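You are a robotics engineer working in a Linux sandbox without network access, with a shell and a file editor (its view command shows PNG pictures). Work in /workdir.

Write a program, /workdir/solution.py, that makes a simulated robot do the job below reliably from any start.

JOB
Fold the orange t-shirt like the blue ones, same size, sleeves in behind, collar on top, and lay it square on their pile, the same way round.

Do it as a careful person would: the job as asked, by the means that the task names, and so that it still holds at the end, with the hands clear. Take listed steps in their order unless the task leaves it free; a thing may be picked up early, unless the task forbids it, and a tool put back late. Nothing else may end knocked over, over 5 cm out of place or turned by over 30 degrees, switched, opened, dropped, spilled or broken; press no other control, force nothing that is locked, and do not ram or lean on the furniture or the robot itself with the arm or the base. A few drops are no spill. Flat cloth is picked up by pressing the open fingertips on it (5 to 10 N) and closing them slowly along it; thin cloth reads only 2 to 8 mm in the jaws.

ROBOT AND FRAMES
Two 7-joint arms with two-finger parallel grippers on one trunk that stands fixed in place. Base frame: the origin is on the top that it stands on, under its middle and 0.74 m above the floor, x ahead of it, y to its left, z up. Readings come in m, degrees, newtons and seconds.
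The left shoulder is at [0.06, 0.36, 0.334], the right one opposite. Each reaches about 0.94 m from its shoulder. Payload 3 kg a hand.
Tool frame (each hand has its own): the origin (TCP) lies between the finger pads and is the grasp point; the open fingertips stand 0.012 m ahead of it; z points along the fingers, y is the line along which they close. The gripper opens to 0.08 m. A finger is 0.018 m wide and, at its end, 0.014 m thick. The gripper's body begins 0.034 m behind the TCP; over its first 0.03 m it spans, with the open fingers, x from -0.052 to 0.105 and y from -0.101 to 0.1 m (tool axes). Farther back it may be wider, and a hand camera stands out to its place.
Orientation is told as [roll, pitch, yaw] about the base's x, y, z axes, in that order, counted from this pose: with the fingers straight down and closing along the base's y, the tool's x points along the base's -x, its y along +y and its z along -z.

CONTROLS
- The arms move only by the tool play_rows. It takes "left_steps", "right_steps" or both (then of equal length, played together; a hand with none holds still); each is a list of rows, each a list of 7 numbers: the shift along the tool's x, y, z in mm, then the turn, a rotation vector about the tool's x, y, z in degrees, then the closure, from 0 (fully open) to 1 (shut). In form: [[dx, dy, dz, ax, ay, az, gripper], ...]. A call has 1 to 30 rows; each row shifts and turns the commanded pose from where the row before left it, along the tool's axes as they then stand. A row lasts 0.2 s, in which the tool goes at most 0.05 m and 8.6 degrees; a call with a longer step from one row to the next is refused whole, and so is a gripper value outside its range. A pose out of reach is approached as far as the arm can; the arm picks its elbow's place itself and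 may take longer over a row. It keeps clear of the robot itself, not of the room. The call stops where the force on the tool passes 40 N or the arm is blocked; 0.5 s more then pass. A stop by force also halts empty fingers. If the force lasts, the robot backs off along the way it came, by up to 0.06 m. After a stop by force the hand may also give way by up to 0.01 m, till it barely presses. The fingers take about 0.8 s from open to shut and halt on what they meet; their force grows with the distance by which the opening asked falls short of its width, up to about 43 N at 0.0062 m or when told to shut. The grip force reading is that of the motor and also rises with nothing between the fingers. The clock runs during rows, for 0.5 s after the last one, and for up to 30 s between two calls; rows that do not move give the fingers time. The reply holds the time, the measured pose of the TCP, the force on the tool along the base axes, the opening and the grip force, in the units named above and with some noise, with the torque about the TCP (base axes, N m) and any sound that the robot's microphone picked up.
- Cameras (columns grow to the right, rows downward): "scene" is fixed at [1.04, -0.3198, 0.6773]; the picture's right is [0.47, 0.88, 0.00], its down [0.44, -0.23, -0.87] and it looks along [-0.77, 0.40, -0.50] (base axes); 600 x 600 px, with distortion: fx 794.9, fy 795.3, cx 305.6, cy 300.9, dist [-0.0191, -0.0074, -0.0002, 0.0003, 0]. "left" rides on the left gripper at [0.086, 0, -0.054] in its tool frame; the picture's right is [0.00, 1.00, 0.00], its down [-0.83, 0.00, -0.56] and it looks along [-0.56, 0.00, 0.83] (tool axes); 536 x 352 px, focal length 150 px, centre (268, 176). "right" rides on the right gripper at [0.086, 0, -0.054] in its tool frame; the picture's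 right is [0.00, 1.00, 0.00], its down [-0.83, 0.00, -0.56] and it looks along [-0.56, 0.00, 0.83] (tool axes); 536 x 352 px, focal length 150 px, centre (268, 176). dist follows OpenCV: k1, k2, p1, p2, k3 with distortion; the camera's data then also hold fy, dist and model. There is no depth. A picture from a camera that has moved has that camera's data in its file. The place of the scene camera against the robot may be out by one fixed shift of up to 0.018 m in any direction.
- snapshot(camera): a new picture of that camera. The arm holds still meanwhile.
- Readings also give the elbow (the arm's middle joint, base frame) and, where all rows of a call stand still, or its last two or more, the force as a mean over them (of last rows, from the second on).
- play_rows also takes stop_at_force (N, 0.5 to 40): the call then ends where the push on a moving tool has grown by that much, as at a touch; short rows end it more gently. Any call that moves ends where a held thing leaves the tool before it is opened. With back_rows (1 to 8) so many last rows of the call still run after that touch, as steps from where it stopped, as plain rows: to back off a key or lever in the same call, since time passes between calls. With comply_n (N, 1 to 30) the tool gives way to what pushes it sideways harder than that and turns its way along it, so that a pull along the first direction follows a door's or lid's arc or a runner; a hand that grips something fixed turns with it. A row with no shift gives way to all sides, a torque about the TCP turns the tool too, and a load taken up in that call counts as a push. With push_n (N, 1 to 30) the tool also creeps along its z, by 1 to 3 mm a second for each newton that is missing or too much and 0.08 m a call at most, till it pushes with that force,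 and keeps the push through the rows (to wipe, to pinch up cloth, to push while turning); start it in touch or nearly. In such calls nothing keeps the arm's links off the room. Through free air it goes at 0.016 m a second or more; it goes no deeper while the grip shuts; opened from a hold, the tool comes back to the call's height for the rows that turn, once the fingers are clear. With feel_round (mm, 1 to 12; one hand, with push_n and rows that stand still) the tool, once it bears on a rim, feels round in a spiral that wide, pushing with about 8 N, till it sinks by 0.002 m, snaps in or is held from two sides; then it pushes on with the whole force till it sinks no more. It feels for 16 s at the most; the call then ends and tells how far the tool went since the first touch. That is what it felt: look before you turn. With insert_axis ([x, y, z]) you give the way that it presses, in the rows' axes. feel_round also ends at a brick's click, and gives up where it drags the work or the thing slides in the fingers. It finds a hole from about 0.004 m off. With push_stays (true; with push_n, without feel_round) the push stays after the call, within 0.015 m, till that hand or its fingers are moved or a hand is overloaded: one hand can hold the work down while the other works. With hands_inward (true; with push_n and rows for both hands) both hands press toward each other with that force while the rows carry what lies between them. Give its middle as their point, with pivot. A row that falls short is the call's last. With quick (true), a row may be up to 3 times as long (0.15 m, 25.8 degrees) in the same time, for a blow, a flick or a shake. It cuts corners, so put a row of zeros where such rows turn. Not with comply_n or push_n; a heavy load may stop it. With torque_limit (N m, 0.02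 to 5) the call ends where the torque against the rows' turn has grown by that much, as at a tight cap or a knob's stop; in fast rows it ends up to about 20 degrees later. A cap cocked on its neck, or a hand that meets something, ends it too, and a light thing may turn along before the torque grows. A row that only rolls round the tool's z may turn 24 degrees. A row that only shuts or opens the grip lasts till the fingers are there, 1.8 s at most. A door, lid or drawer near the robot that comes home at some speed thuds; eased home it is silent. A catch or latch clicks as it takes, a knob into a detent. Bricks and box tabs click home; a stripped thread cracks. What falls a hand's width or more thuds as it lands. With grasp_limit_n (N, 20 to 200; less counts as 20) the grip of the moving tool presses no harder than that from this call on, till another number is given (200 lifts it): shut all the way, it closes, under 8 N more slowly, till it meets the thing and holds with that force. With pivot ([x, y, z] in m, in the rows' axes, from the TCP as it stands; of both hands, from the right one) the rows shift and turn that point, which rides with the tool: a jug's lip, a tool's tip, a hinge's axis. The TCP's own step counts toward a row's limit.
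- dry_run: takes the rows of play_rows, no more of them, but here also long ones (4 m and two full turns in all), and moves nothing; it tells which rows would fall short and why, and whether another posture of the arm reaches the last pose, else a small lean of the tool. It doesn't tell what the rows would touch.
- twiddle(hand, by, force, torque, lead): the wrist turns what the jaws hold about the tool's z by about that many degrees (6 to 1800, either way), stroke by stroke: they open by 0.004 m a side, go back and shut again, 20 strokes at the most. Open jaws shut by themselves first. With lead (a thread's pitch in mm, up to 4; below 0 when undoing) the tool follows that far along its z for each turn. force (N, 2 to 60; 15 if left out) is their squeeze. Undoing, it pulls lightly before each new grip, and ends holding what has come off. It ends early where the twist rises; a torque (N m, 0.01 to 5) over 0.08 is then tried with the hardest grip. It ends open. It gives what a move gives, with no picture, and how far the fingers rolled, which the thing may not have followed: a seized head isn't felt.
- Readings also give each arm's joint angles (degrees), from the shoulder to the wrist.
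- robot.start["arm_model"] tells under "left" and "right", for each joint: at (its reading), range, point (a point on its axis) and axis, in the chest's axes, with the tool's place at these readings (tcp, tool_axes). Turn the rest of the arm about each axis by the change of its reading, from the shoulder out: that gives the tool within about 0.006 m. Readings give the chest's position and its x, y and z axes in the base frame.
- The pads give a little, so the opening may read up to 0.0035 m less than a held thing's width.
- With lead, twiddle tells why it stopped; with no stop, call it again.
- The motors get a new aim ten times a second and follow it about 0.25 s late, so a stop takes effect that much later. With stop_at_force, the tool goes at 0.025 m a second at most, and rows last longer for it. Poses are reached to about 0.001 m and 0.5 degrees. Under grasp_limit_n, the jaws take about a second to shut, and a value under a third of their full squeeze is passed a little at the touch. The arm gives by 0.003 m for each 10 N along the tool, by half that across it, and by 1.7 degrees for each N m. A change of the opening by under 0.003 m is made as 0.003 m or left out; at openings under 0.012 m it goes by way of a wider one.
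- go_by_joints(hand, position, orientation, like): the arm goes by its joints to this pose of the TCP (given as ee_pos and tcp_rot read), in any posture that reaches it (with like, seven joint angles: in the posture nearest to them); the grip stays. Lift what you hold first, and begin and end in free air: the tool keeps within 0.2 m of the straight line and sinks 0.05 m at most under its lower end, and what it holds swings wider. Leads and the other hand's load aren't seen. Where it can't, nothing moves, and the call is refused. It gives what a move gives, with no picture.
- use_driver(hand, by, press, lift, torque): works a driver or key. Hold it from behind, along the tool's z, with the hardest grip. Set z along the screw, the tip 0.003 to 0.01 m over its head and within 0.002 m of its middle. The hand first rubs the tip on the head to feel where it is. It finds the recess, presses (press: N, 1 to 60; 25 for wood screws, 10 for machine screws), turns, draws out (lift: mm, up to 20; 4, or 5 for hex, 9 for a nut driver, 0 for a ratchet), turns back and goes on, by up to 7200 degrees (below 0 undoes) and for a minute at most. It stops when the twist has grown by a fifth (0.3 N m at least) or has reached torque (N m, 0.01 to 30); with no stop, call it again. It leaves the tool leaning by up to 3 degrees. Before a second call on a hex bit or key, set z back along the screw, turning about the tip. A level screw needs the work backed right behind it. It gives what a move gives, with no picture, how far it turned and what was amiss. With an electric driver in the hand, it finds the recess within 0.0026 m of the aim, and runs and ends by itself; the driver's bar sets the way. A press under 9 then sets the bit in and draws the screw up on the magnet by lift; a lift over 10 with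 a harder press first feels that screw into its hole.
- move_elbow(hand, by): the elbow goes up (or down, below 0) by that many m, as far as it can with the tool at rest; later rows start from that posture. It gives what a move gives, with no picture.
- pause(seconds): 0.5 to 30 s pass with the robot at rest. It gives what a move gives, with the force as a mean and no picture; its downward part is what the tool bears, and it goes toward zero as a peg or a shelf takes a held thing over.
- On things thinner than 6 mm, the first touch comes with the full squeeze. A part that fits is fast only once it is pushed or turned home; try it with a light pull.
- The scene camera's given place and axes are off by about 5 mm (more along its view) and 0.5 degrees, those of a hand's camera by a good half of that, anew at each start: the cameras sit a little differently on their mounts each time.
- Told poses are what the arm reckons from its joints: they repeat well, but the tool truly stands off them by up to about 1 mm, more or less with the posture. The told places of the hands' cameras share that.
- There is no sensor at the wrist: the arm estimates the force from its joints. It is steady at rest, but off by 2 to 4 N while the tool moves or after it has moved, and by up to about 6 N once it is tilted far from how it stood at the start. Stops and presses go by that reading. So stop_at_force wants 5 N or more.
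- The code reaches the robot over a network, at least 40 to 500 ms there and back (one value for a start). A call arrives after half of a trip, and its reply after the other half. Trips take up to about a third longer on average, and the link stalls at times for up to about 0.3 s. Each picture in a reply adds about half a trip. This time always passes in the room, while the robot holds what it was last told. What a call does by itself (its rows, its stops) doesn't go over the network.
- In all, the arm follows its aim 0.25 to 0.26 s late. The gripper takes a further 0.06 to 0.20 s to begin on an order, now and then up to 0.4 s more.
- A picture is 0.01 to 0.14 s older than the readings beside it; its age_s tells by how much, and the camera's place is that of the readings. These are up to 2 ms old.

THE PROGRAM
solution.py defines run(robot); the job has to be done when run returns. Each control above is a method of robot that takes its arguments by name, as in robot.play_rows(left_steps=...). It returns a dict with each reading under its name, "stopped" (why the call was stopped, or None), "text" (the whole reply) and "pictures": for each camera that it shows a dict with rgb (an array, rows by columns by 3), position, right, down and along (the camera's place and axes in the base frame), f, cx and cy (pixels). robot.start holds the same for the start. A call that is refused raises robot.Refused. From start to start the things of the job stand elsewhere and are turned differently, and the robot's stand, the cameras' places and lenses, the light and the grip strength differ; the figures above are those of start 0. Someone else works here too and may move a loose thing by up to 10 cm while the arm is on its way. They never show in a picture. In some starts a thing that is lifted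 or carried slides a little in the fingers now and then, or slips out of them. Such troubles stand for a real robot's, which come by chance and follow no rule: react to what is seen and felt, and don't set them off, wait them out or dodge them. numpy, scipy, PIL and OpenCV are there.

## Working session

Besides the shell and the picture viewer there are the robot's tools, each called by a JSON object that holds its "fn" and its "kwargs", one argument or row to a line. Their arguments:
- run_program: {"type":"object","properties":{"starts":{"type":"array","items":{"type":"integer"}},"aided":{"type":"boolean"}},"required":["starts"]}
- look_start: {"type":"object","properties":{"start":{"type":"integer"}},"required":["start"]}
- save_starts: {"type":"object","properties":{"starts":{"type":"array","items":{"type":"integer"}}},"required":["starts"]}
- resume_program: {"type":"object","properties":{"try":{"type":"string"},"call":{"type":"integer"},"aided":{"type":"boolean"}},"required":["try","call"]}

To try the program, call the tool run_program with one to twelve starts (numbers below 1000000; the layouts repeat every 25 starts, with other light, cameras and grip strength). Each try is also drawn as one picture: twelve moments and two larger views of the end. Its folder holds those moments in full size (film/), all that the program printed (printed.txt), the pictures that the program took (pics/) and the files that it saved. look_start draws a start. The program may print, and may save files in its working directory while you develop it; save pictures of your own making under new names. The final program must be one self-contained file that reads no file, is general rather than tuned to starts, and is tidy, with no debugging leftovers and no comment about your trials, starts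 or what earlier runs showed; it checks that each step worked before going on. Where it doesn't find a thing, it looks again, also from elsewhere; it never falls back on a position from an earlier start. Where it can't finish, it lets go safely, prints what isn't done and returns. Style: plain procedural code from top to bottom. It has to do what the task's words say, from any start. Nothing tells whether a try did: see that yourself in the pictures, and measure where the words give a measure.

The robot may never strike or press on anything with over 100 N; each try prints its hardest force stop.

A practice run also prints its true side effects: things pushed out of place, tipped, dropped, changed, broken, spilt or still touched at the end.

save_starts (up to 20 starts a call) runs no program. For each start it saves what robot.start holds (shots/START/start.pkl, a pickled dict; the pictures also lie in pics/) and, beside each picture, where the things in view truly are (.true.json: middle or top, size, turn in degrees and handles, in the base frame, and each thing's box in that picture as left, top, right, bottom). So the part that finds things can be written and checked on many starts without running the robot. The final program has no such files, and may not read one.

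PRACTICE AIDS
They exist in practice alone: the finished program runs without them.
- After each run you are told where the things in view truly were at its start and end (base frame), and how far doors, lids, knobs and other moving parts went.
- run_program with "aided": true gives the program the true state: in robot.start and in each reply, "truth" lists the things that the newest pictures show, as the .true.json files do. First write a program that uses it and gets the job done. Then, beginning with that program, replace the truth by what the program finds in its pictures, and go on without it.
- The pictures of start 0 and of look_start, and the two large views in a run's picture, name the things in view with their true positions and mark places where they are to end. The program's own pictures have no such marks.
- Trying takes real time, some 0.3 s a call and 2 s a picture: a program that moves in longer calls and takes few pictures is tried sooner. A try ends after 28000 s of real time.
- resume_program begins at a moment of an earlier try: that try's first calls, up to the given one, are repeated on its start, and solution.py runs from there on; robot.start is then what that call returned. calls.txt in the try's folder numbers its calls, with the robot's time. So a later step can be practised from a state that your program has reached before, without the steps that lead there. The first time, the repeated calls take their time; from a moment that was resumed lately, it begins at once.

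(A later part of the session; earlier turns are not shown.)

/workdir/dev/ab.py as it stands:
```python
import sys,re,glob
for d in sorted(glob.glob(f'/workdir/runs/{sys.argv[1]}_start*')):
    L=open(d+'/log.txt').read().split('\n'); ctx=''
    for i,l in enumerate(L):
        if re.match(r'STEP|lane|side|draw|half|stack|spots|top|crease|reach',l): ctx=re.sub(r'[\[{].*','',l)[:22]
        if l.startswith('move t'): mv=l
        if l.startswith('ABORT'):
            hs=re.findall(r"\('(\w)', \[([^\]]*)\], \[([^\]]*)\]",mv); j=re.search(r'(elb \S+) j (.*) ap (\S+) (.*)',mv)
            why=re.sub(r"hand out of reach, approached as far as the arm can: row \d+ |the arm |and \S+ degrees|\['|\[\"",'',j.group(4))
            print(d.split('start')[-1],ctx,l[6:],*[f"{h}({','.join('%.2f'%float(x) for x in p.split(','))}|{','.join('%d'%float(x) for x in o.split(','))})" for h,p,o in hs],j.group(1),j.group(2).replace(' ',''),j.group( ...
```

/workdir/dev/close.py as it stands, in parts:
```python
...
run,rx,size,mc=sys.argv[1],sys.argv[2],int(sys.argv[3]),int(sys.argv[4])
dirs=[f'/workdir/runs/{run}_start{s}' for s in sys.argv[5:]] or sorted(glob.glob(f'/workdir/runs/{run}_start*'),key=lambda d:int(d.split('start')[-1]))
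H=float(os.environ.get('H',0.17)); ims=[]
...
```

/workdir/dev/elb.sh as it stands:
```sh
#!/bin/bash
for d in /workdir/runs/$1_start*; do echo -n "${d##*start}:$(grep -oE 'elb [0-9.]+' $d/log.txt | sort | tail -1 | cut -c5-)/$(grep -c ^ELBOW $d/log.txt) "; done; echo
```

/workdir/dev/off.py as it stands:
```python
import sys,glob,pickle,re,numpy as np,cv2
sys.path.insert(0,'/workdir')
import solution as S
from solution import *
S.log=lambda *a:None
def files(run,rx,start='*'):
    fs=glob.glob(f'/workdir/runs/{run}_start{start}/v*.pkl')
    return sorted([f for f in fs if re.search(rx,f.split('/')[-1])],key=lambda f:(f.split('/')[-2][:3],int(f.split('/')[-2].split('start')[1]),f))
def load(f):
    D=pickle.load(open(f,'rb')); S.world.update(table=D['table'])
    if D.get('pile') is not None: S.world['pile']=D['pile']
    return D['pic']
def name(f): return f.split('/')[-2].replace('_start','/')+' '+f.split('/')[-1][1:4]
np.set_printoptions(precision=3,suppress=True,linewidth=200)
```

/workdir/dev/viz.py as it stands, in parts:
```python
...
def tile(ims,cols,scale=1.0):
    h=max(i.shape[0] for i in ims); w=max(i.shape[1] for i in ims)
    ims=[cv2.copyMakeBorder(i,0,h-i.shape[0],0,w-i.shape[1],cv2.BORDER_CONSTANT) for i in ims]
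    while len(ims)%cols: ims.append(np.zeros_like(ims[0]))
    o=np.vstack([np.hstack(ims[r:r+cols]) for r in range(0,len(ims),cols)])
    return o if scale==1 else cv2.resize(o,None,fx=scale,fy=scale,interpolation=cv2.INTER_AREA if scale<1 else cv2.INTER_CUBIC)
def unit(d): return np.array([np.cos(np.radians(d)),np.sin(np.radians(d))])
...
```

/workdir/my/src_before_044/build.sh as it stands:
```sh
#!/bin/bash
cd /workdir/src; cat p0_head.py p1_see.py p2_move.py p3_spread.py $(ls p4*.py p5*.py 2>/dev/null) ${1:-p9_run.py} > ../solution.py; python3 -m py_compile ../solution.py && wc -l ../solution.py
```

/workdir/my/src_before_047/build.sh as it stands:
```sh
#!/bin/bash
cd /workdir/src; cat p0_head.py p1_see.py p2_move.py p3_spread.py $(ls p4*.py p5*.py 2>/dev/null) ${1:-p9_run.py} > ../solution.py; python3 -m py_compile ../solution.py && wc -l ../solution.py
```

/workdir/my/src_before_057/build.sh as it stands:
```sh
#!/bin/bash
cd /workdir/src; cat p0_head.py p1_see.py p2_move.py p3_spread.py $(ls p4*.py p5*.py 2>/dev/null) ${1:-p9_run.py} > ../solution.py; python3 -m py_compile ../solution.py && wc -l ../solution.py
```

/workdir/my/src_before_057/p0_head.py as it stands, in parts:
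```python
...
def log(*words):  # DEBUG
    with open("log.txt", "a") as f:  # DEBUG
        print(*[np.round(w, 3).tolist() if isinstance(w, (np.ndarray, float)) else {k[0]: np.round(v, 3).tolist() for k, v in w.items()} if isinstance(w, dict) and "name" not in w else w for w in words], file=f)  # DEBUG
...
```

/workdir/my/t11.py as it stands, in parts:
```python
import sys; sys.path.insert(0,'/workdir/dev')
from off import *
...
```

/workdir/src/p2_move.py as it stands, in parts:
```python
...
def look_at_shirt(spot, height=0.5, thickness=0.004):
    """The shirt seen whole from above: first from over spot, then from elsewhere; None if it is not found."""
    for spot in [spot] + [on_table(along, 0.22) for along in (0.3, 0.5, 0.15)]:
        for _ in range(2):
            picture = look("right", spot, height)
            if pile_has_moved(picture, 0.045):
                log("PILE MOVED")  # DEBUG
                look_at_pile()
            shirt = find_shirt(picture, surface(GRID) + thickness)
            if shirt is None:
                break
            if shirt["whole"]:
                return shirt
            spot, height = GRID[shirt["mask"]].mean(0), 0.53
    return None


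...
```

```bash
cd /workdir; sed -i 's/pile_has_moved(picture, 0.045)/pile_has_moved(picture, 0.035)/' src/p2_move.py; src/build.sh
```

```text
1226 ../solution.py
```

{"fn": "run_program", "kwargs": {
  "starts": [50,51,57,58,61,67,68,71,72,74]
}}

```text
start 50: the program ran to its end; ended at 447 s after 291 calls; force stops 0; side effects: none; picture: runs/063_start50/film.png
truly, at the start (base frame, m): orange t-shirt middle [0.247, -0.043, 0.026], its own corners (two of the hem, then the upper outer ends) [[0.24, -0.026, 0.001], [0.221, -0.09, 0.001], [0.211, -0.131, 0.005], [0.254, 0.055, 0.001]], the middle of its top edge [0.164, -0.123, 0.001], 24% lying open; folded blue t-shirt middle [0.373, 0.261, 0.031], turned 66.0 degrees; folded blue t-shirt middle [0.365, 0.271, 0.01], turned 63.0 degrees
truly, at the end (base frame, m): orange t-shirt middle [0.345, 0.275, 0.057], its own corners (two of the hem, then the upper outer ends) [[0.299, 0.286, 0.056], [0.308, 0.356, 0.044], [0.313, 0.298, 0.061], [0.347, 0.296, 0.059]], the middle of its top edge [0.23, 0.338, 0.019], 25% lying open; folded blue t-shirt middle [0.373, 0.26, 0.031], turned 66.0 degrees; folded blue t-shirt middle [0.365, 0.271, 0.01], turned 63.0 degrees
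Not done: the orange shirt could not be spread out.

start 51: the program ran to its end; ended at 996 s after 624 calls; force stops 0; side effects: none; picture: runs/063_start51/film.png
truly, at the start (base frame, m): orange t-shirt middle [0.253, 0.049, 0.026], its own corners (two of the hem, then the upper outer ends) [[0.247, 0.068, 0.001], [0.223, 0.006, 0.001], [0.207, -0.034, 0.005], [0.271, 0.147, 0.001]], the middle of its top edge [0.162, -0.021, 0.001], 24% lying open; folded blue t-shirt middle [0.495, 0.166, 0.031], turned 50.0 degrees; folded blue t-shirt middle [0.489, 0.179, 0.01], turned 47.0 degrees
truly, at the end (base frame, m): orange t-shirt middle [0.327, -0.011, 0.024], its own corners (two of the hem, then the upper outer ends) [[0.226, 0.005, 0.002], [0.255, 0.027, 0.002], [0.39, 0.013, 0.011], [0.247, 0.007, 0.026]], the middle of its top edge [0.365, -0.061, 0.045], 28% lying open; folded blue t-shirt middle [0.495, 0.166, 0.031], turned 50.0 degrees; folded blue t-shirt middle [0.489, 0.179, 0.01], turned 47.0 degrees
Not done: the orange shirt could not be spread out.

start 57: the program ran to its end; ended at 1456 s after 997 calls; force stops 0; side effects: none; picture: runs/063_start57/film.png
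truly, at the start (base frame, m): orange t-shirt middle [0.428, 0.144, 0.026], its own corners (two of the hem, then the upper outer ends) [[0.416, 0.159, 0.001], [0.417, 0.092, 0.001], [0.417, 0.05, 0.005], [0.408, 0.241, 0.001]], the middle of its top edge [0.371, 0.045, 0.001], 24% lying open; folded blue t-shirt middle [0.665, 0.395, 0.031], turned 38.0 degrees; folded blue t-shirt middle [0.669, 0.412, 0.01], turned 35.0 degrees
truly, at the end (base frame, m): orange t-shirt middle [0.355, 0.097, 0.009], its own corners (two of the hem, then the upper outer ends) [[0.445, -0.067, 0.003], [0.493, -0.023, 0.002], [0.298, 0.241, 0.02], [0.299, 0.157, 0.001]], the middle of its top edge [0.267, 0.271, 0.032], 63% lying open; folded blue t-shirt middle [0.665, 0.395, 0.031], turned 38.0 degrees; folded blue t-shirt middle [0.669, 0.412, 0.01], turned 35.0 degrees
Not done: the orange shirt could not be spread out.

start 58: the program ran to its end; ended at 598 s after 380 calls; force stops 1, the hardest at 42 N; side effects: none; picture: runs/063_start58/film.png
truly, at the start (base frame, m): orange t-shirt middle [0.27, -0.017, 0.026], its own corners (two of the hem, then the upper outer ends) [[0.262, 0.0, 0.001], [0.247, -0.066, 0.001], [0.239, -0.107, 0.005], [0.272, 0.082, 0.001]], the middle of its top edge [0.192, -0.102, 0.001], 24% lying open; folded blue t-shirt middle [0.356, 0.254, 0.031], turned 35.0 degrees; folded blue t-shirt middle [0.36, 0.27, 0.01], turned 32.0 degrees
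truly, at the end (base frame, m): orange t-shirt middle [0.251, -0.196, 0.024], its own corners (two of the hem, then the upper outer ends) [[0.434, -0.036, 0.012], [0.293, -0.12, 0.001], [0.152, -0.228, 0.001], [0.248, -0.191, 0.001]], the middle of its top edge [0.266, -0.239, 0.003], 23% lying open; folded blue t-shirt middle [0.356, 0.254, 0.031], turned 35.0 degrees; folded blue t-shirt middle [0.36, 0.27, 0.01], turned 32.0 degrees
Not done: the orange shirt could not be spread out.

start 61: the program ran to its end; ended at 1376 s after 905 calls; force stops 0; side effects: none; picture: runs/063_start61/film.png
truly, at the start (base frame, m): orange t-shirt middle [0.268, -0.036, 0.026], its own corners (two of the hem, then the upper outer ends) [[0.26, -0.019, 0.001], [0.244, -0.084, 0.001], [0.235, -0.125, 0.005], [0.271, 0.063, 0.001]], the middle of its top edge [0.188, -0.119, 0.001], 24% lying open; folded blue t-shirt middle [0.481, 0.207, 0.031], turned 46.0 degrees; folded blue t-shirt middle [0.479, 0.22, 0.01], turned 43.0 degrees
truly, at the end (base frame, m): orange t-shirt middle [0.324, 0.023, 0.008], its own corners (two of the hem, then the upper outer ends) [[0.368, -0.139, 0.004], [0.555, 0.005, 0.002], [0.326, 0.21, 0.004], [0.194, -0.005, 0.001]], the middle of its top edge [0.199, 0.164, 0.002], 70% lying open; folded blue t-shirt middle [0.488, 0.205, 0.031], turned 50.0 degrees; folded blue t-shirt middle [0.48, 0.219, 0.01], turned 44.0 degrees
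Not done: the orange shirt could not be spread out.

start 67: the program ran to its end; ended at 656 s after 362 calls; force stops 0; side effects: kids tee is still touched; picture: runs/063_start67/film.png
truly, at the start (base frame, m): orange t-shirt middle [0.31, 0.085, 0.026], its own corners (two of the hem, then the upper outer ends) [[0.305, 0.104, 0.001], [0.279, 0.042, 0.001], [0.264, 0.003, 0.005], [0.329, 0.182, 0.001]], the middle of its top edge [0.219, 0.016, 0.001], 24% lying open; folded blue t-shirt middle [0.537, 0.408, 0.031], turned 16.0 degrees; folded blue t-shirt middle [0.54, 0.415, 0.01], turned 13.0 degrees
truly, at the end (base frame, m): orange t-shirt middle [0.178, 0.305, 0.027], its own corners (two of the hem, then the upper outer ends) [[0.16, 0.209, 0.006], [0.289, 0.386, 0.058], [0.242, 0.461, 0.001], [0.016, 0.243, 0.001]], the middle of its top edge [0.184, 0.297, 0.002], 24% lying open; folded blue t-shirt middle [0.537, 0.408, 0.031], turned 16.0 degrees; folded blue t-shirt middle [0.54, 0.415, 0.01], turned 13.0 degrees
Not done: the orange shirt could not be spread out.

start 68: the program ran to its end; ended at 776 s after 497 calls; force stops 0; side effects: none; picture: runs/063_start68/film.png
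truly, at the start (base frame, m): orange t-shirt middle [0.204, 0.0, 0.026], its own corners (two of the hem, then the upper outer ends) [[0.197, 0.017, 0.001], [0.178, -0.047, 0.001], [0.167, -0.087, 0.005], [0.212, 0.098, 0.001]], the middle of its top edge [0.121, -0.079, 0.001], 24% lying open; folded blue t-shirt middle [0.472, 0.183, 0.031], turned 42.0 degrees; folded blue t-shirt middle [0.473, 0.199, 0.01], turned 39.0 degrees
truly, at the end (base frame, m): orange t-shirt middle [0.329, -0.02, 0.018], its own corners (two of the hem, then the upper outer ends) [[0.194, 0.056, 0.002], [0.224, 0.075, 0.002], [0.424, 0.014, 0.001], [0.268, 0.014, 0.039]], the middle of its top edge [0.33, -0.088, 0.035], 27% lying open; folded blue t-shirt middle [0.472, 0.183, 0.031], turned 42.0 degrees; folded blue t-shirt middle [0.473, 0.199, 0.01], turned 39.0 degrees
Not done: the orange shirt could not be spread out.

start 71: the program ran to its end; ended at 1380 s after 982 calls; force stops 1, the hardest at 40 N; side effects: none; picture: runs/063_start71/film.png
truly, at the start (base frame, m): orange t-shirt middle [0.247, 0.047, 0.026], its own corners (two of the hem, then the upper outer ends) [[0.233, 0.059, 0.001], [0.244, -0.007, 0.001], [0.252, -0.048, 0.005], [0.211, 0.139, 0.001]], the middle of its top edge [0.207, -0.061, 0.001], 24% lying open; folded blue t-shirt middle [0.45, 0.21, 0.031], turned 61.0 degrees; folded blue t-shirt middle [0.44, 0.218, 0.01], turned 59.0 degrees
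truly, at the end (base frame, m): orange t-shirt middle [0.459, 0.208, 0.058], its own corners (two of the hem, then the upper outer ends) [[0.394, 0.237, 0.05], [0.401, 0.294, 0.046], [0.42, 0.238, 0.048], [0.403, 0.177, 0.069]], the middle of its top edge [0.36, 0.279, 0.043], 28% lying open; folded blue t-shirt middle [0.452, 0.208, 0.031], turned 63.0 degrees; folded blue t-shirt middle [0.441, 0.218, 0.01], turned 59.0 degrees
The shirt lies folded on the pile.

start 72: the program ran to its end; ended at 981 s after 685 calls; force stops 0; side effects: none; picture: runs/063_start72/film.png
truly, at the start (base frame, m): orange t-shirt middle [0.275, -0.012, 0.026], its own corners (two of the hem, then the upper outer ends) [[0.264, 0.004, 0.001], [0.257, -0.062, 0.001], [0.254, -0.104, 0.005], [0.265, 0.087, 0.001]], the middle of its top edge [0.207, -0.105, 0.001], 24% lying open; folded blue t-shirt middle [0.449, 0.184, 0.031], turned 65.0 degrees; folded blue t-shirt middle [0.44, 0.194, 0.01], turned 62.0 degrees
truly, at the end (base frame, m): orange t-shirt middle [0.246, 0.024, 0.007], its own corners (two of the hem, then the upper outer ends) [[0.476, -0.02, 0.02], [0.343, -0.156, 0.01], [0.152, 0.082, 0.017], [0.242, 0.213, 0.017]], the middle of its top edge [0.087, 0.14, 0.002], 71% lying open
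Not done: its first side is not folded in.

start 74: the program ran to its end; ended at 925 s after 524 calls; force stops 0; side effects: none; picture: runs/063_start74/film.png
truly, at the start (base frame, m): orange t-shirt middle [0.335, 0.102, 0.026], its own corners (two of the hem, then the upper outer ends) [[0.325, 0.118, 0.001], [0.317, 0.052, 0.001], [0.313, 0.01, 0.005], [0.326, 0.2, 0.001]], the middle of its top edge [0.266, 0.01, 0.001], 24% lying open; folded blue t-shirt middle [0.562, 0.275, 0.031], turned 57.0 degrees; folded blue t-shirt middle [0.552, 0.284, 0.01], turned 54.0 degrees
truly, at the end (base frame, m): orange t-shirt middle [0.398, 0.036, 0.013], its own corners (two of the hem, then the upper outer ends) [[0.367, 0.206, 0.004], [0.255, 0.174, 0.017], [0.466, 0.057, 0.001], [0.578, 0.041, 0.002]], the middle of its top edge [0.426, -0.072, 0.041], 47% lying open; folded blue t-shirt middle [0.562, 0.275, 0.031], turned 57.0 degrees; folded blue t-shirt middle [0.552, 0.284, 0.01], turned 54.0 degrees
Not done: the orange shirt could not be spread out.
```

```bash
cd /workdir; python3 dev/sum.py 063; dev/elb.sh 063;  H=0.16 FLOW=1 python3 dev/close.py 063 _end 340 5
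```

```text
50: t26 h25 r[20 301 397] h28 r[16 315 390] near[90 88] w[155 171 179] c[-212 -202 -75 5] f[-202 -198] END proud[17 14 -11 5] turn 0 size[216 190] out 12 print[-32 2] => None 408.2
    SHAKE => the orange shirt could not be spread out 446.
51: t24 h25 x h37 h28 r[23 284 408] SHAKE r[19 291 396] near[92 86] w[143 177 176] c[-215 -222 -65 -3] f[-212 -218] END proud[10 11 -3 9] turn 0 size[220 191] out 8 print[-18 -38] => it does not lie neatly on the pile 543.3
    SHAKE => the orange shirt could not be spread out 994.
57: t29 h26 r[18 305 411] near[73 80] w[156 168 174] c[-216 -224 -62 -4] f[-218 -213] END proud[9 8 -2 -5] turn -2 size[220 172] out 11 print[-31 -1] => None 323.6
    SHAKE? SHAKE t38 h36 h28 h29 h28 h29 h29 h29 h29 h30 h29 h29 h28 h29 h30 h29 h30 h30 h30 h30 => the orange shirt could not be spread out 1454
58: t27 h29 r[14 296 406] near[82 99] w[153 183 188] c[-248 -227 -35 8] f[-205 -206] END proud[16 18 -4 11] turn -4 size[228 200] out 9 print[-27 -8] => None 387.1
    SHAKE? SHAKE t32 t25 x x x x x x x x x x x x x x x x x x x x x x x x x x x x x x x x x x x x x x x x x x x x x x x x x x x x x x x x x x x x x x x x x x x x x x x x x x x x x x x x x x x x x x => the orange shirt could not be spread out 597.
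61: t28 h27 r[12 304 422] near[67 78] w[146 164 169] c[-223 -213 -60 5] f[-219 -220] END proud[16 -5 0 1] turn 1 size[225 170] out 10 print[-28 -2] => None 354.9
    SHAKE t33 t34 t36 t42 x x x t37 t44 t42 t45 h25 h26 h27 x x h30 h29 x x h29 h30 h29 x => the orange shirt could not be spread out 1374
67: t30 h28 r[13 304 417] near[73 85] w[149 161 169] c[-224 -224 -50 0] f[-209 -207] END proud[-1 -6 4 -4] turn 0 size[215 165] out 7 print[-35 4] => None 410.9
    SHAKE? SHAKE t43 h27 => the orange shirt could not be spread out 654.
68: x t28 h29 r[12 299 432] near[85 97] w[158 188 187] c[-251 -239 -25 6] f[-200 -201] END proud[6 1 -2 14] turn 3 size[219 193] out 9 print[-40 -2] => None 376.4
    SHAKE => the orange shirt could not be spread out 774.
71: t26 h29 r[21 302 426] h27 r[33 273 399] SHAKE h20 r[25 282 409] h28 r[13 296 414] near[76 85] w[149 174 180] c[-242 -221 -39 8] f[-197 -201] END proud[14 17 0 11] turn 0 size[225 202] out 12 print[-30 19] => it does not lie neatly on the pile 568.2
    SHAKE t47 x x h44 h33 h34 h29 x s35 MISS MISS h24 r[13 311 422] near[79 84] w[155 171 181] c[-228 -231 -46 -1] f[-207 -210] END proud[10 10 -2 -2] turn -1 size[222 187] out 7 print[-24 6] => None 1379.5
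72: t28 h26 r[17 301 419] near[82 82] w[148 198 202] c[-235 -227 -53 4] f[-212 -217] END proud[16 26 -3 16] turn 2 size[229 218] out 10 print[-29 16] => it does not lie neatly on the pile 367.1
    SHAKE t43 h29 h28 x x x t50 x h29 h32 h29 h26 r[11 307 417] near[100 97] => its first side is not folded in 981.4
74: t27 h28 r[11 304 407] near[63 80] w[149 169 180] c[-223 -226 -60 -1] f[-215 -215] END proud[14 -2 -2 15] turn 1 size[223 184] out 9 print[-31 5] => None 383.3
    SHAKE? SHAKE t40 h22 => the orange shirt could not be spread out 922.
50:0.52/4 51:0.53/20 57:0.53/59 58:0.50/4 61:0.52/48 67:0.58/19 68:0.49/2 71:0.54/41 72:0.52/30 74:0.54/14 
```

View /workdir/my/a.png

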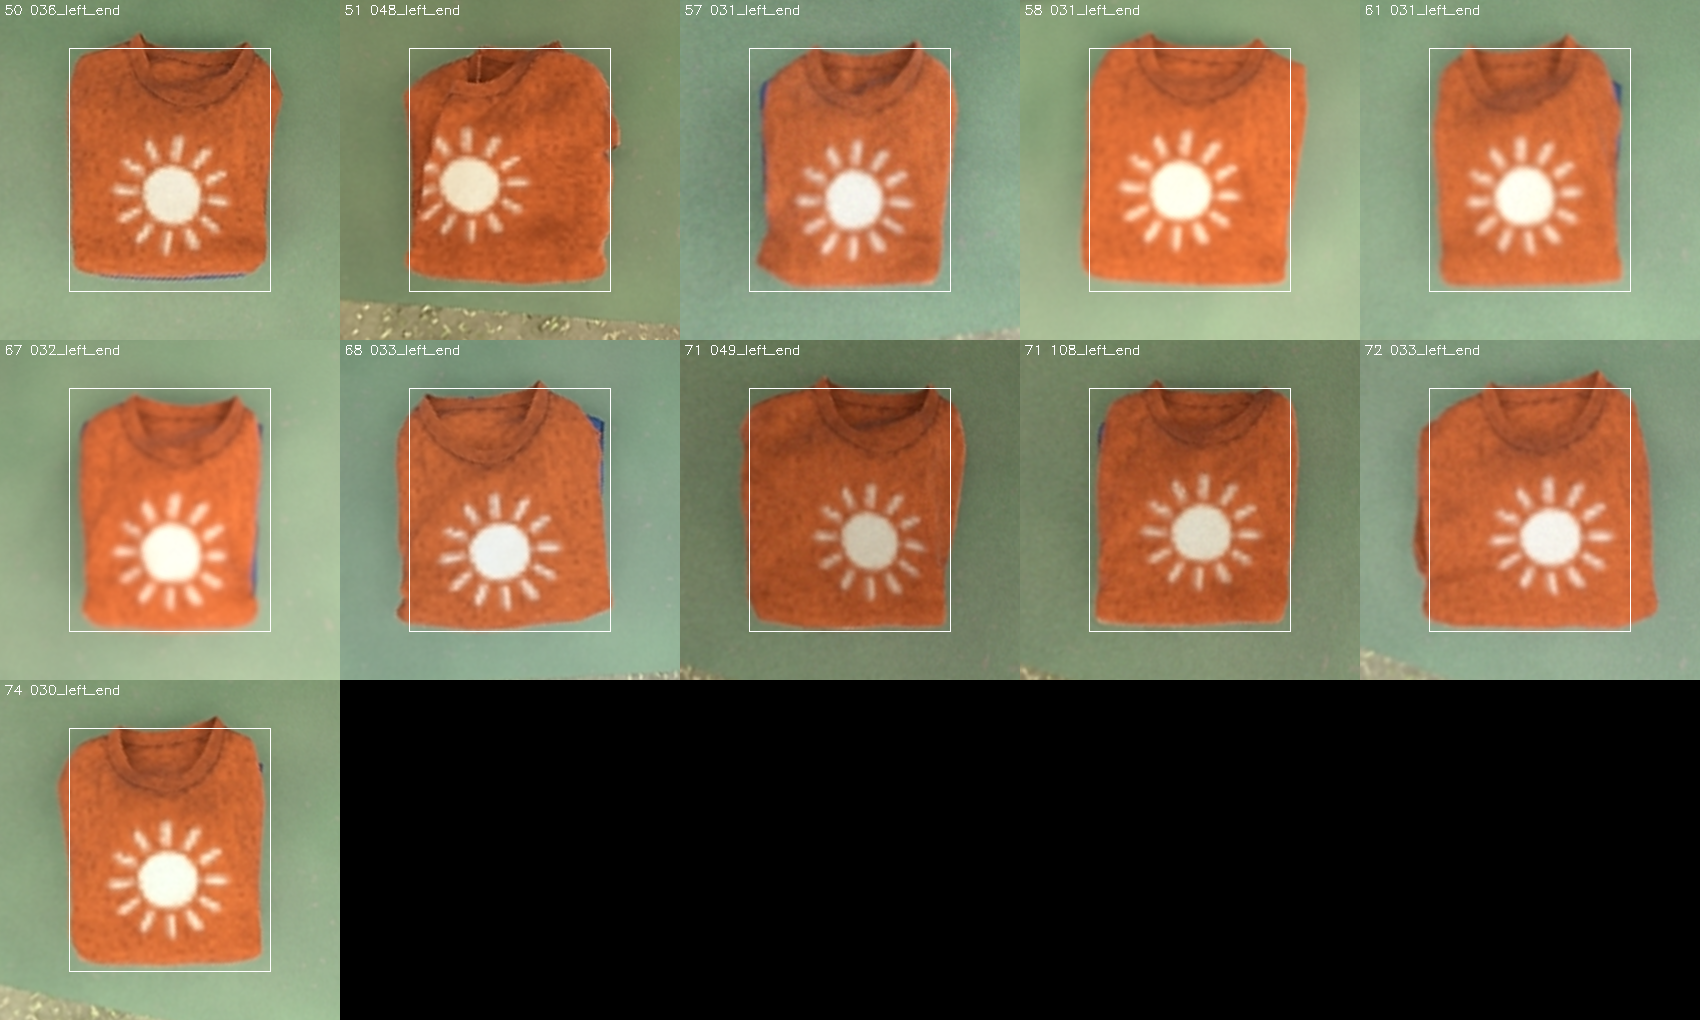

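```bash
cd /workdir; cat > dev/re.py.txt <<'E'
E
rm dev/re.py.txt; cat > dev/rs.py <<'E'
import sys,os; sys.path.insert(0,'/workdir/dev')
from off import *
from viz import frame as vframe, tile
# rs.py RUN N starts... : the first N spread pictures after the last restart, with the chosen pairs
run,N=sys.argv[1],int(sys.argv[2]); res=float(os.environ.get('RES',0.003)); u0,u1,v0,v1=-0.05,0.7,-0.5,0.16; ims=[]; SK=int(os.environ.get('SKIP',0))
for s in sys.argv[3:]:
    d=f'/workdir/runs/{run}_start{s}'; L=open(d+'/log.txt').read().split('\n')
    R=[i for i,l in enumerate(L) if l.startswith('RESULT')]; i0=R[0] if len(R)>1 and not os.environ.get('ALL') else 0
    row=[]; cur=None
    px=lambda xy:tuple(int(x) for x in np.round([(np.array(xy)@unit(45)-u0)/res,(v1-np.array(xy)@unit(135))/res]))
    for l in L[i0:]:
        m=re.match(r'photo (\d+) right (spread|shake)',l)
        if m:
            f=glob.glob(d+'/v%03d_*'%int(m.group(1)))[0]
            cur=np.ascontiguousarray(vframe(load(f),(u0+u1)/2*unit(45),135,v0,v1,(u1-u0)/2,res,0.008,0)); cv2.putText(cur,s+' '+m.group(1),(4,14),0,0.45,(255,255,255),1); row.append(cur)
        elif l.startswith('spots') and cur is not None:
            n=[float(x) for x in re.findall(r'-?\d+\.\d+',l)[:4]]; ok=not l.endswith('None')
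            cv2.line(cur,px(n[:2]),px(n[2:]),(255,255,255) if ok else (0,0,0),1)
            if ok: cv2.putText(cur,l.split('] ')[2][0],px(n[2:]),0,0.5,(0,255,255),1)
    row=row[SK:SK+N]
    ims+=row+[np.zeros_like(row[0])]*(N-len(row))
cv2.imwrite('/workdir/my/a.png',tile(ims,N))
E
python3 dev/rs.py 063 8 50 51 57 58 61 67; python3 dev/ab.py 063 | grep -E "^(50|58|67|74|51)" | cut -c1-260 | head -30
```

```text
50 spots   l(0.26,0.07,0.02|-107,3,10) r(0.19,-0.13,0.02|73,6,19) elb 0.03/0.03 [22,25,39,-102][30,15,25,12] 0.173 stopped in row 1 (left hand): was blocked (arm near the other arm); the commanded pose is now the measured one
50 reach 0.13  r(0.29,0.32,0.26|157,0,0) elb 0.17/0.15 [-23,21,15,-97][36,47,53,-67] 0.541 right (row 1: would meet the other arm; short by 0.036 m )']
50 reach 0.13  r(0.29,0.32,0.26|135,-14,14) elb 0.17/0.15 [-23,21,15,-97][36,47,53,-67] 0.187 right (row 1: would meet the other arm; short by 0.041 m )']
50 reach 0.13  r(0.29,0.32,0.26|135,-14,14) elb 0.17/0.15 [-23,21,15,-97][36,47,53,-67] 0.195 right (row 1: would meet the other arm; short by 0.045 m )']
50 reach 0.13  r(0.29,0.32,0.26|135,-14,14) elb 0.17/0.15 [-23,21,15,-97][36,47,53,-67] 0.190 right (row 1: would meet the other arm; short by 0.044 m )']
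50 reach 0.13  r(0.29,0.32,0.26|135,-14,14) elb 0.17/0.15 [-23,21,15,-97][36,47,53,-67] 0.195 right (row 1: would meet the other arm; short by 0.045 m )']
50 reach 0.13  r(0.29,0.32,0.26|135,-14,14) elb 0.17/0.15 [-23,21,15,-97][36,47,53,-67] 0.176 right (row 1: would meet the other arm; short by 0.043 m )']
50 reach 0.13  r(0.29,0.32,0.26|135,-14,14) elb 0.17/0.15 [-23,21,15,-97][36,47,53,-67] 0.195 right (row 1: would meet the other arm; short by 0.045 m )']
50 reach 0.13  r(0.29,0.32,0.26|135,-14,14) elb 0.17/0.15 [-23,21,15,-97][36,47,53,-66] 0.314 right (row 1: would meet the other arm; short by 0.039 m )']
50 reach 0.13  r(0.29,0.32,0.26|135,-14,14) elb 0.17/0.15 [-23,21,15,-97][36,47,53,-66] 0.195 right (row 1: would meet the other arm; short by 0.045 m )']
51 lane 0.33 hem 0.281  r(0.22,0.26,0.10|130,0,0) elb 0.19/0.15 [-33,22,28,-94][54,36,22,-42] 0.218 right (row 1: would meet the other arm; short by 0.031 m )']
51 lane 0.33 hem 0.281  r(0.22,0.26,0.10|130,0,0) elb 0.19/0.15 [-33,22,28,-94][54,36,22,-42] 0.288 right (row 1: would meet the other arm; short by 0.02 m )']
51 lane 0.33 hem 0.281  r(0.22,0.26,0.10|135,-14,14) elb 0.19/0.15 [-33,22,28,-94][54,36,22,-42] 0.185 right (row 1: would meet the other arm; short by 0.042 m )']
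51 lane 0.33 hem 0.281  r(0.22,0.26,0.10|130,0,0) elb 0.19/0.15 [-33,22,28,-94][54,36,22,-42] 0.288 right (row 1: would meet the other arm; short by 0.018 m )']
51 lane 0.33 hem 0.281  r(0.22,0.26,0.10|135,-14,14) elb 0.19/0.15 [-33,22,28,-94][54,36,22,-42] 0.174 right (row 1: would meet the other arm; short by 0.041 m )']
51 lane 0.33 hem 0.281  r(0.22,0.26,0.10|130,0,0) elb 0.19/0.15 [-33,22,28,-94][54,36,22,-42] 0.288 right (row 1: would meet the other arm; short by 0.019 m )']
51 lane 0.33 hem 0.281  r(0.22,0.26,0.10|135,-14,14) elb 0.19/0.15 [-33,22,28,-94][54,36,22,-42] 0.188 right (row 1: would meet the other arm; short by 0.042 m )']
51 lane 0.33 hem 0.281  r(0.22,0.26,0.10|130,0,0) elb 0.19/0.15 [-33,22,28,-94][54,36,22,-42] 0.288 right (row 1: would meet the other arm; short by 0.019 m )']
51 lane 0.33 hem 0.281  r(0.22,0.26,0.10|135,-14,14) elb 0.19/0.15 [-33,22,28,-94][54,36,22,-42] 0.173 right (row 1: would meet the other arm; short by 0.041 m )']
51 lane 0.33 hem 0.281  r(0.22,0.26,0.10|130,0,0) elb 0.19/0.15 [-33,22,28,-94][54,36,22,-42] 0.288 right (row 1: would meet the other arm; short by 0.019 m )']
58 reach 0.13  r(0.29,0.19,0.36|124,0,0) elb 0.15/0.15 [-13,20,3,-99][23,17,55,-48] 0.200 right (row 2: would meet the other arm; short by 0.004 m )', 'the right wrist leant on something, up to 12 N']
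58 spots   l(0.49,0.03,0.01|-144,0,0) r(0.31,-0.09,0.03|36,0,0) elb -0.04/-0.04 [37,33,1,-105][38,17,3,37] 0.188 stopped in row 1 (right hand): the force on the tool passed its limit at 42 N (the readings are from after the
67 lane 0.31 hem 0.278 for elbow l(0.26,0.38,0.46|-135,26,14) r(0.06,0.18,0.46|45,1,-6) elb 0.58/0.43 [-156,52,156,-123][9,-26,68,26] 0.175 []
```

View /workdir/my/a.png

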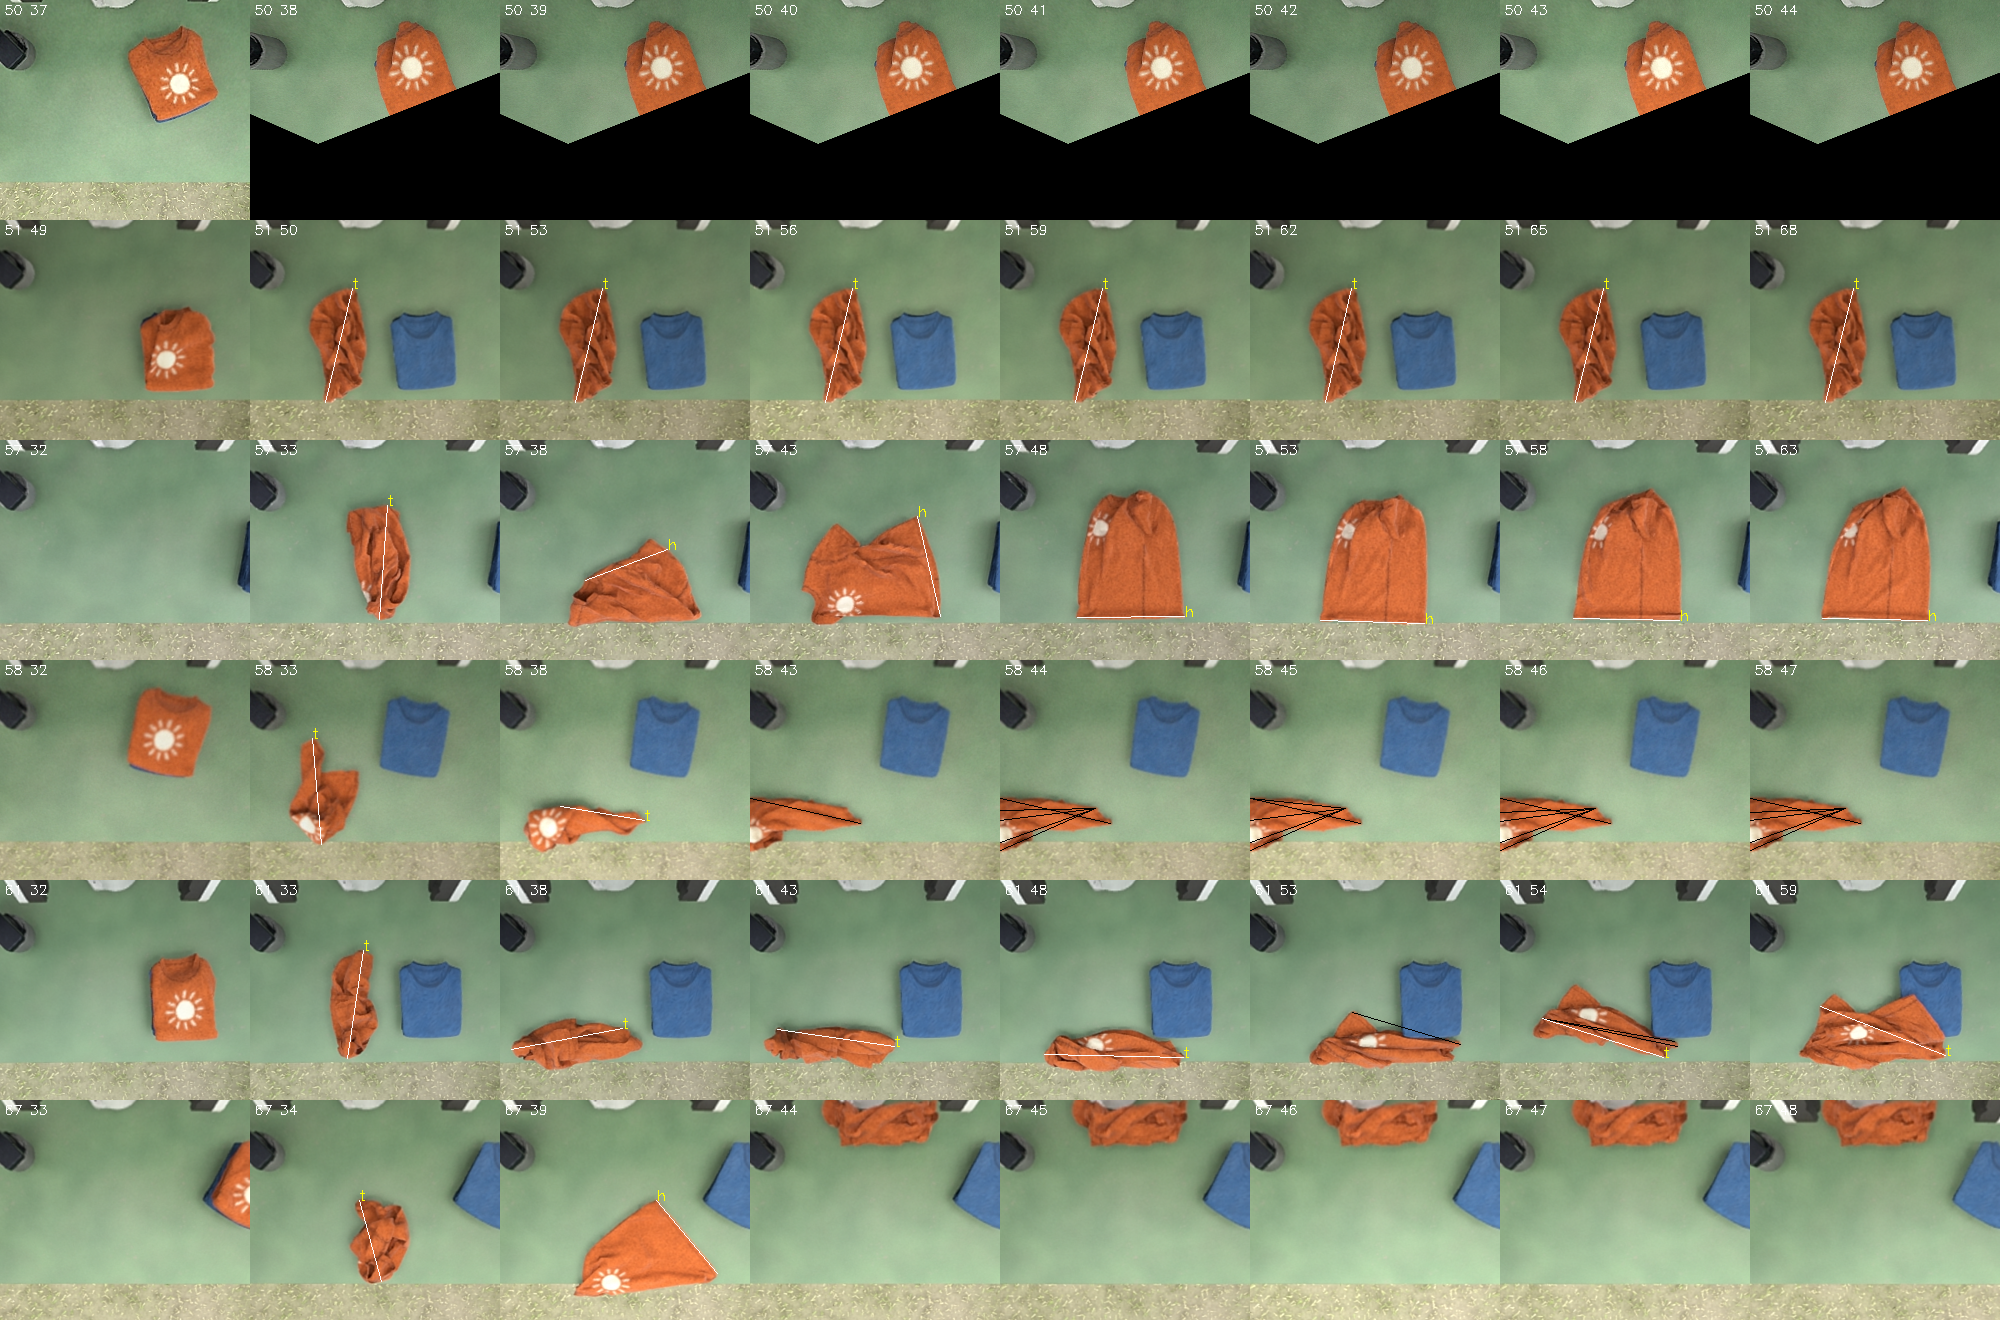

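```bash
cd /workdir; python3 dev/rs.py 063 8 68 71 72 74; cp my/a.png my/b.png; cat dev/jh.py; sed -n '/^RESULT/,$p' runs/063_start67/log.txt | grep -E "^(move|ELBOW|UNWIND|spots|lane|ABORT|pull)" | sed -E "s/\[[-0-9., ]+\], ([0-9.]+)\)/\1)/g; s/^spots.*(hem|tips).*/spots \1/; s/move t //" | awk '/spots hem/{f=1} f' | cut -c1-230 | head -40
```

```text
import sys,re
# jh.py rundir from_regex to_regex : joint history
L=open(f'/workdir/runs/{sys.argv[1]}/log.txt').read().split('\n'); on=False
for l in L:
    if re.search(sys.argv[2],l): on=True
    elif on and re.search(sys.argv[3],l): break
    if not on: continue
    if l.startswith('move t'):
        hs=re.findall(r"\('(\w)', \[([^\]]*)\], \[([^\]]*)\]",l); j=re.search(r' j (.*) ap (\S+) (.*)',l)
        print(l.split()[2],*[f"{h}({','.join('%.2f'%float(x) for x in p.split(','))}|{','.join('%d'%float(x) for x in o.split(','))})" for h,p,o in hs],j.group(1).replace(' ',''),j.group(2),j.group(3)[:90] if len(j.group(3))>2 else '')
    elif re.match('ABORT|UNWIND|ELBOW|REFUSED|STEP',l): print(l[:100])
spots hem
553.8 ('l', [0.4164, 0.1905, 0.0283], [-5.0, -20.0, 2.0], 0.0547) ('r', [0.6578, 0.1705, 0.0293], [175.0, -10.0, 1.0], 0.0541) elb 0.17/0.02 j [-36, 32, 48, 115] [26, 74, 34, -114] ap 0.192 []
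555.3 ('l', [0.4164, 0.1905, 0.0198], [-5.0, -20.0, 2.0], 0.0547) ('r', [0.658, 0.1703, 0.0175], [175.0, -10.0, 1.0], 0.0541) elb 0.18/0.01 j [-40, 37, 51, 113] [26, 76, 33, -114] ap 0.191 []
556.5 ('l', [0.4163, 0.1903, 0.0178], [-5.0, -20.0, 2.0], 0.0547) ('r', [0.6579, 0.1704, 0.0163], [175.0, -10.0, 1.0], 0.0541) elb 0.19/0.00 j [-42, 38, 52, 112] [26, 76, 33, -114] ap 0.191 []
557.6 ('l', [0.4161, 0.1904, 0.0171], [-5.0, -20.0, 2.0], 0.0547) ('r', [0.6578, 0.1703, 0.016], [175.0, -10.0, 1.0], 0.0541) elb 0.19/0.00 j [-43, 40, 53, 111] [26, 76, 33, -114] ap 0.191 []
559.3 ('l', [0.4159, 0.1913, 0.0171], [-5.0, -20.0, 2.0], 0.0029) ('r', [0.6581, 0.1704, 0.016], [175.0, -10.0, 1.0], 0.003) elb 0.19/0.00 j [-43, 40, 53, 111] [26, 76, 33, -114] ap 0.191 []
561.6 ('l', [0.4169, 0.1909, 0.1304], [-5.0, -18.0, 1.0], 0.0029) ('r', [0.6581, 0.171, 0.1311], [175.0, -10.0, 1.0], 0.003) elb 0.23/0.20 j [-81, 7, 96, 80] [22, 65, 38, -114] ap 0.184 []
563.9 ('l', [0.394, 0.2174, 0.2132], [-34.0, 0.0, 0.0], 0.0029) ('r', [0.5878, 0.0875, 0.2134], [146.0, 0.0, 0.0], 0.003) elb 0.45/0.35 j [-94, 46, 113, 27] [5, 41, 45, -88] ap 0.207 []
ELBOW [0.054, 0.436, 0.6518] [-128.5, 23.9, 149.0, 160.2, -18.1, 42.1, 3.0]
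567.8 ('l', [0.3906, 0.2273, 0.2849], [-59.0, 2.0, -1.0], 0.0027) ('r', [0.5104, 0.0275, 0.2856], [121.0, 0.0, 0.0], 0.003) elb 0.47/0.41 j [-119, 37, 142, -17] [-8, 16, 52, -70] ap 0.228 []
ELBOW [0.0098, 0.4579, 0.6421] [-134.3, 32.3, 156.4, 154.7, -14.3, 58.2, -25.3]
570.6 ('l', [0.3929, 0.2283, 0.3152], [-70.0, 4.0, -1.0], 0.0027) ('r', [0.4737, 0.0053, 0.3164], [110.0, 0.0, 0.0], 0.003) elb 0.47/0.42 j [-125, 36, 149, -32] [-13, 3, 55, -66] ap 0.229 []
ELBOW [0.013, 0.4691, 0.6379] [-130.9, 33.7, 154.3, 150.0, -14.7, 66.0, -35.3]
573.3 ('l', [0.399, 0.2179, 0.356], [-84.0, 4.0, -2.0], 0.0026) ('r', [0.4209, -0.0128, 0.3577], [96.0, 0.0, 0.0], 0.003) elb 0.46/0.42 j [-120, 37, 148, -44] [-12, -16, 52, -62] ap 0.228 []
ELBOW [0.001, 0.444, 0.644] [-138.5, 32.0, 163.3, 144.1, -9.0, 71.2, -53.3]
576.3 ('l', [0.4049, 0.2062, 0.3919], [-97.0, 3.0, -1.0], 0.0026) ('r', [0.3758, -0.0253, 0.3934], [83.0, 0.0, 0.0], 0.003) elb 0.45/0.42 j [-128, 34, 156, -61] [-9, -27, 48, -54] ap 0.232 []
ELBOW [0.0041, 0.4462, 0.644] [-136.2, 31.9, 163.4, 138.9, -8.7, 75.3, -64.3]
579.1 ('l', [0.409, 0.1904, 0.4228], [-108.0, 1.0, -0.0], 0.0026) ('r', [0.3367, -0.0313, 0.4247], [72.0, 0.0, 0.0], 0.003) elb 0.45/0.42 j [-126, 33, 157, -70] [-8, -36, 46, -45] ap 0.235 []
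580.6 ('l', [0.4127, 0.167, 0.4592], [-121.0, 0.0, 0.0], 0.0027) ('r', [0.2926, -0.0335, 0.4608], [59.0, 0.0, 0.0], 0.003) elb 0.43/0.41 j [-111, 34, 149, -76] [-6, -44, 43, -32] ap 0.228 []
582.0 ('l', [0.415, 0.1358, 0.5002], [-135.0, 0.0, 0.0], 0.0027) ('r', [0.2451, -0.0309, 0.5021], [45.0, 0.0, 0.0], 0.003) elb 0.39/0.38 j [-101, 32, 145, -86] [-6, -50, 41, -17] ap 0.215 []
583.1 ('l', [0.4202, 0.1414, 0.4999], [-135.0, 0.0, 0.0], 0.0027) ('r', [0.2396, -0.0361, 0.502], [45.0, 0.0, 0.0], 0.003) elb 0.39/0.38 j [-101, 32, 144, -86] [-5, -52, 40, -17] ap 0.228 []
pull 0.254 3.02
584.2 ('l', [0.4253, 0.1476, 0.5007], [-135.0, 0.0, 0.0], 0.0027) ('r', [0.2342, -0.0419, 0.5028], [45.0, 0.0, 0.0], 0.003) elb 0.39/0.38 j [-101, 32, 144, -87] [-4, -53, 39, -17] ap 0.242 []
pull 0.27 3.869
585.4 ('l', [0.4303, 0.1522, 0.5008], [-135.0, 0.0, 0.0], 0.0027) ('r', [0.2292, -0.0467, 0.502], [45.0, 0.0, 0.0], 0.003) elb 0.39/0.37 j [-101, 32, 143, -88] [-3, -54, 39, -17] ap 0.255 []
pull 0.286 9.102
lane 0.31 hem 0.278
587.6 ('l', [0.3639, 0.234, 0.4835], [-135.0, 13.0, -5.0], 0.0027) ('r', [0.1679, 0.0405, 0.4858], [45.0, 0.0, 0.0], 0.003) elb 0.47/0.43 j [-107, 42, 145, -89] [-4, -54, 49, -7] ap 0.237 []
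ELBOW [0.001, 0.453, 0.642] [-134.7, 33.3, 163.2, 124.8, -6.7, 101.2, -103.0]
590.8 ('l', [0.3215, 0.2909, 0.4727], [-135.0, 27.0, -7.0], 0.0027) ('r', [0.125, 0.0977, 0.4746], [45.0, 0.0, 0.0], 0.003) elb 0.49/0.42 j [-125, 39, 151, -101] [-3, -50, 57, 2] ap 0.220 []
ELBOW [0.0011, 0.4801, 0.632] [-131.3, 36.7, 155.2, 126.7, -6.8, 114.4, -104.3]
593.7 ('l', [0.2997, 0.3194, 0.4675], [-135.0, 34.0, -5.0], 0.0027) ('r', [0.1045, 0.1251, 0.4685], [45.0, 0.0, 0.0], 0.003) elb 0.51/0.42 j [-128, 41, 149, -103] [1, -41, 61, 11] ap 0.206 []
ELBOW [-0.0239, 0.4481, 0.637] [-145.9, 35.4, 161.6, 128.8, -3.6, 118.7, -113.3]
596.7 ('l', [0.2789, 0.3465, 0.4617], [-135.0, 36.0, -2.0], 0.0027) ('r', [0.0833, 0.1531, 0.4639], [45.0, 0.0, 0.0], 0.003) elb 0.52/0.43 j [-142, 42, 155, -112] [3, -33, 67, 19] ap 0.186 []
ELBOW [-0.046, 0.4571, 0.6271] [-149.2, 39.4, 159.6, 132.0, -3.7, 120.7, -116.8]
599.5 ('l', [0.272, 0.3568, 0.4592], [-135.0, 33.0, 4.0], 0.0027) ('r', [0.0764, 0.1626, 0.4616], [45.0, 0.0, -2.0], 0.003) elb 0.55/0.44 j [-147, 45, 156, -116] [7, -28, 66, 23] ap 0.185 []
ELBOW [-0.071, 0.4549, 0.618] [-153.9, 43.2, 160.2, 134.6, -2.1, 118.2, -120.2]
602.0 ('l', [0.2649, 0.3658, 0.457], [-135.0, 30.0, 9.0], 0.0027) ('r', [0.0698, 0.1722, 0.46], [45.0, 0.0, -4.0], 0.003) elb 0.57/0.44 j [-152, 49, 156, -119] [7, -28, 67, 24] ap 0.181 []
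ELBOW [-0.0939, 0.4511, 0.607] [-158.5, 46.7, 160.4, 136.9, -0.7, 116.1, -123.6]
604.5 ('l', [0.2578, 0.3751, 0.4555], [-135.0, 26.0, 14.0], 0.0027) ('r', [0.062, 0.182, 0.4575], [45.0, 1.0, -6.0], 0.003) elb 0.58/0.43 j [-156, 52, 156, -123] [9, -26, 68, 26] ap 0.175 []
```

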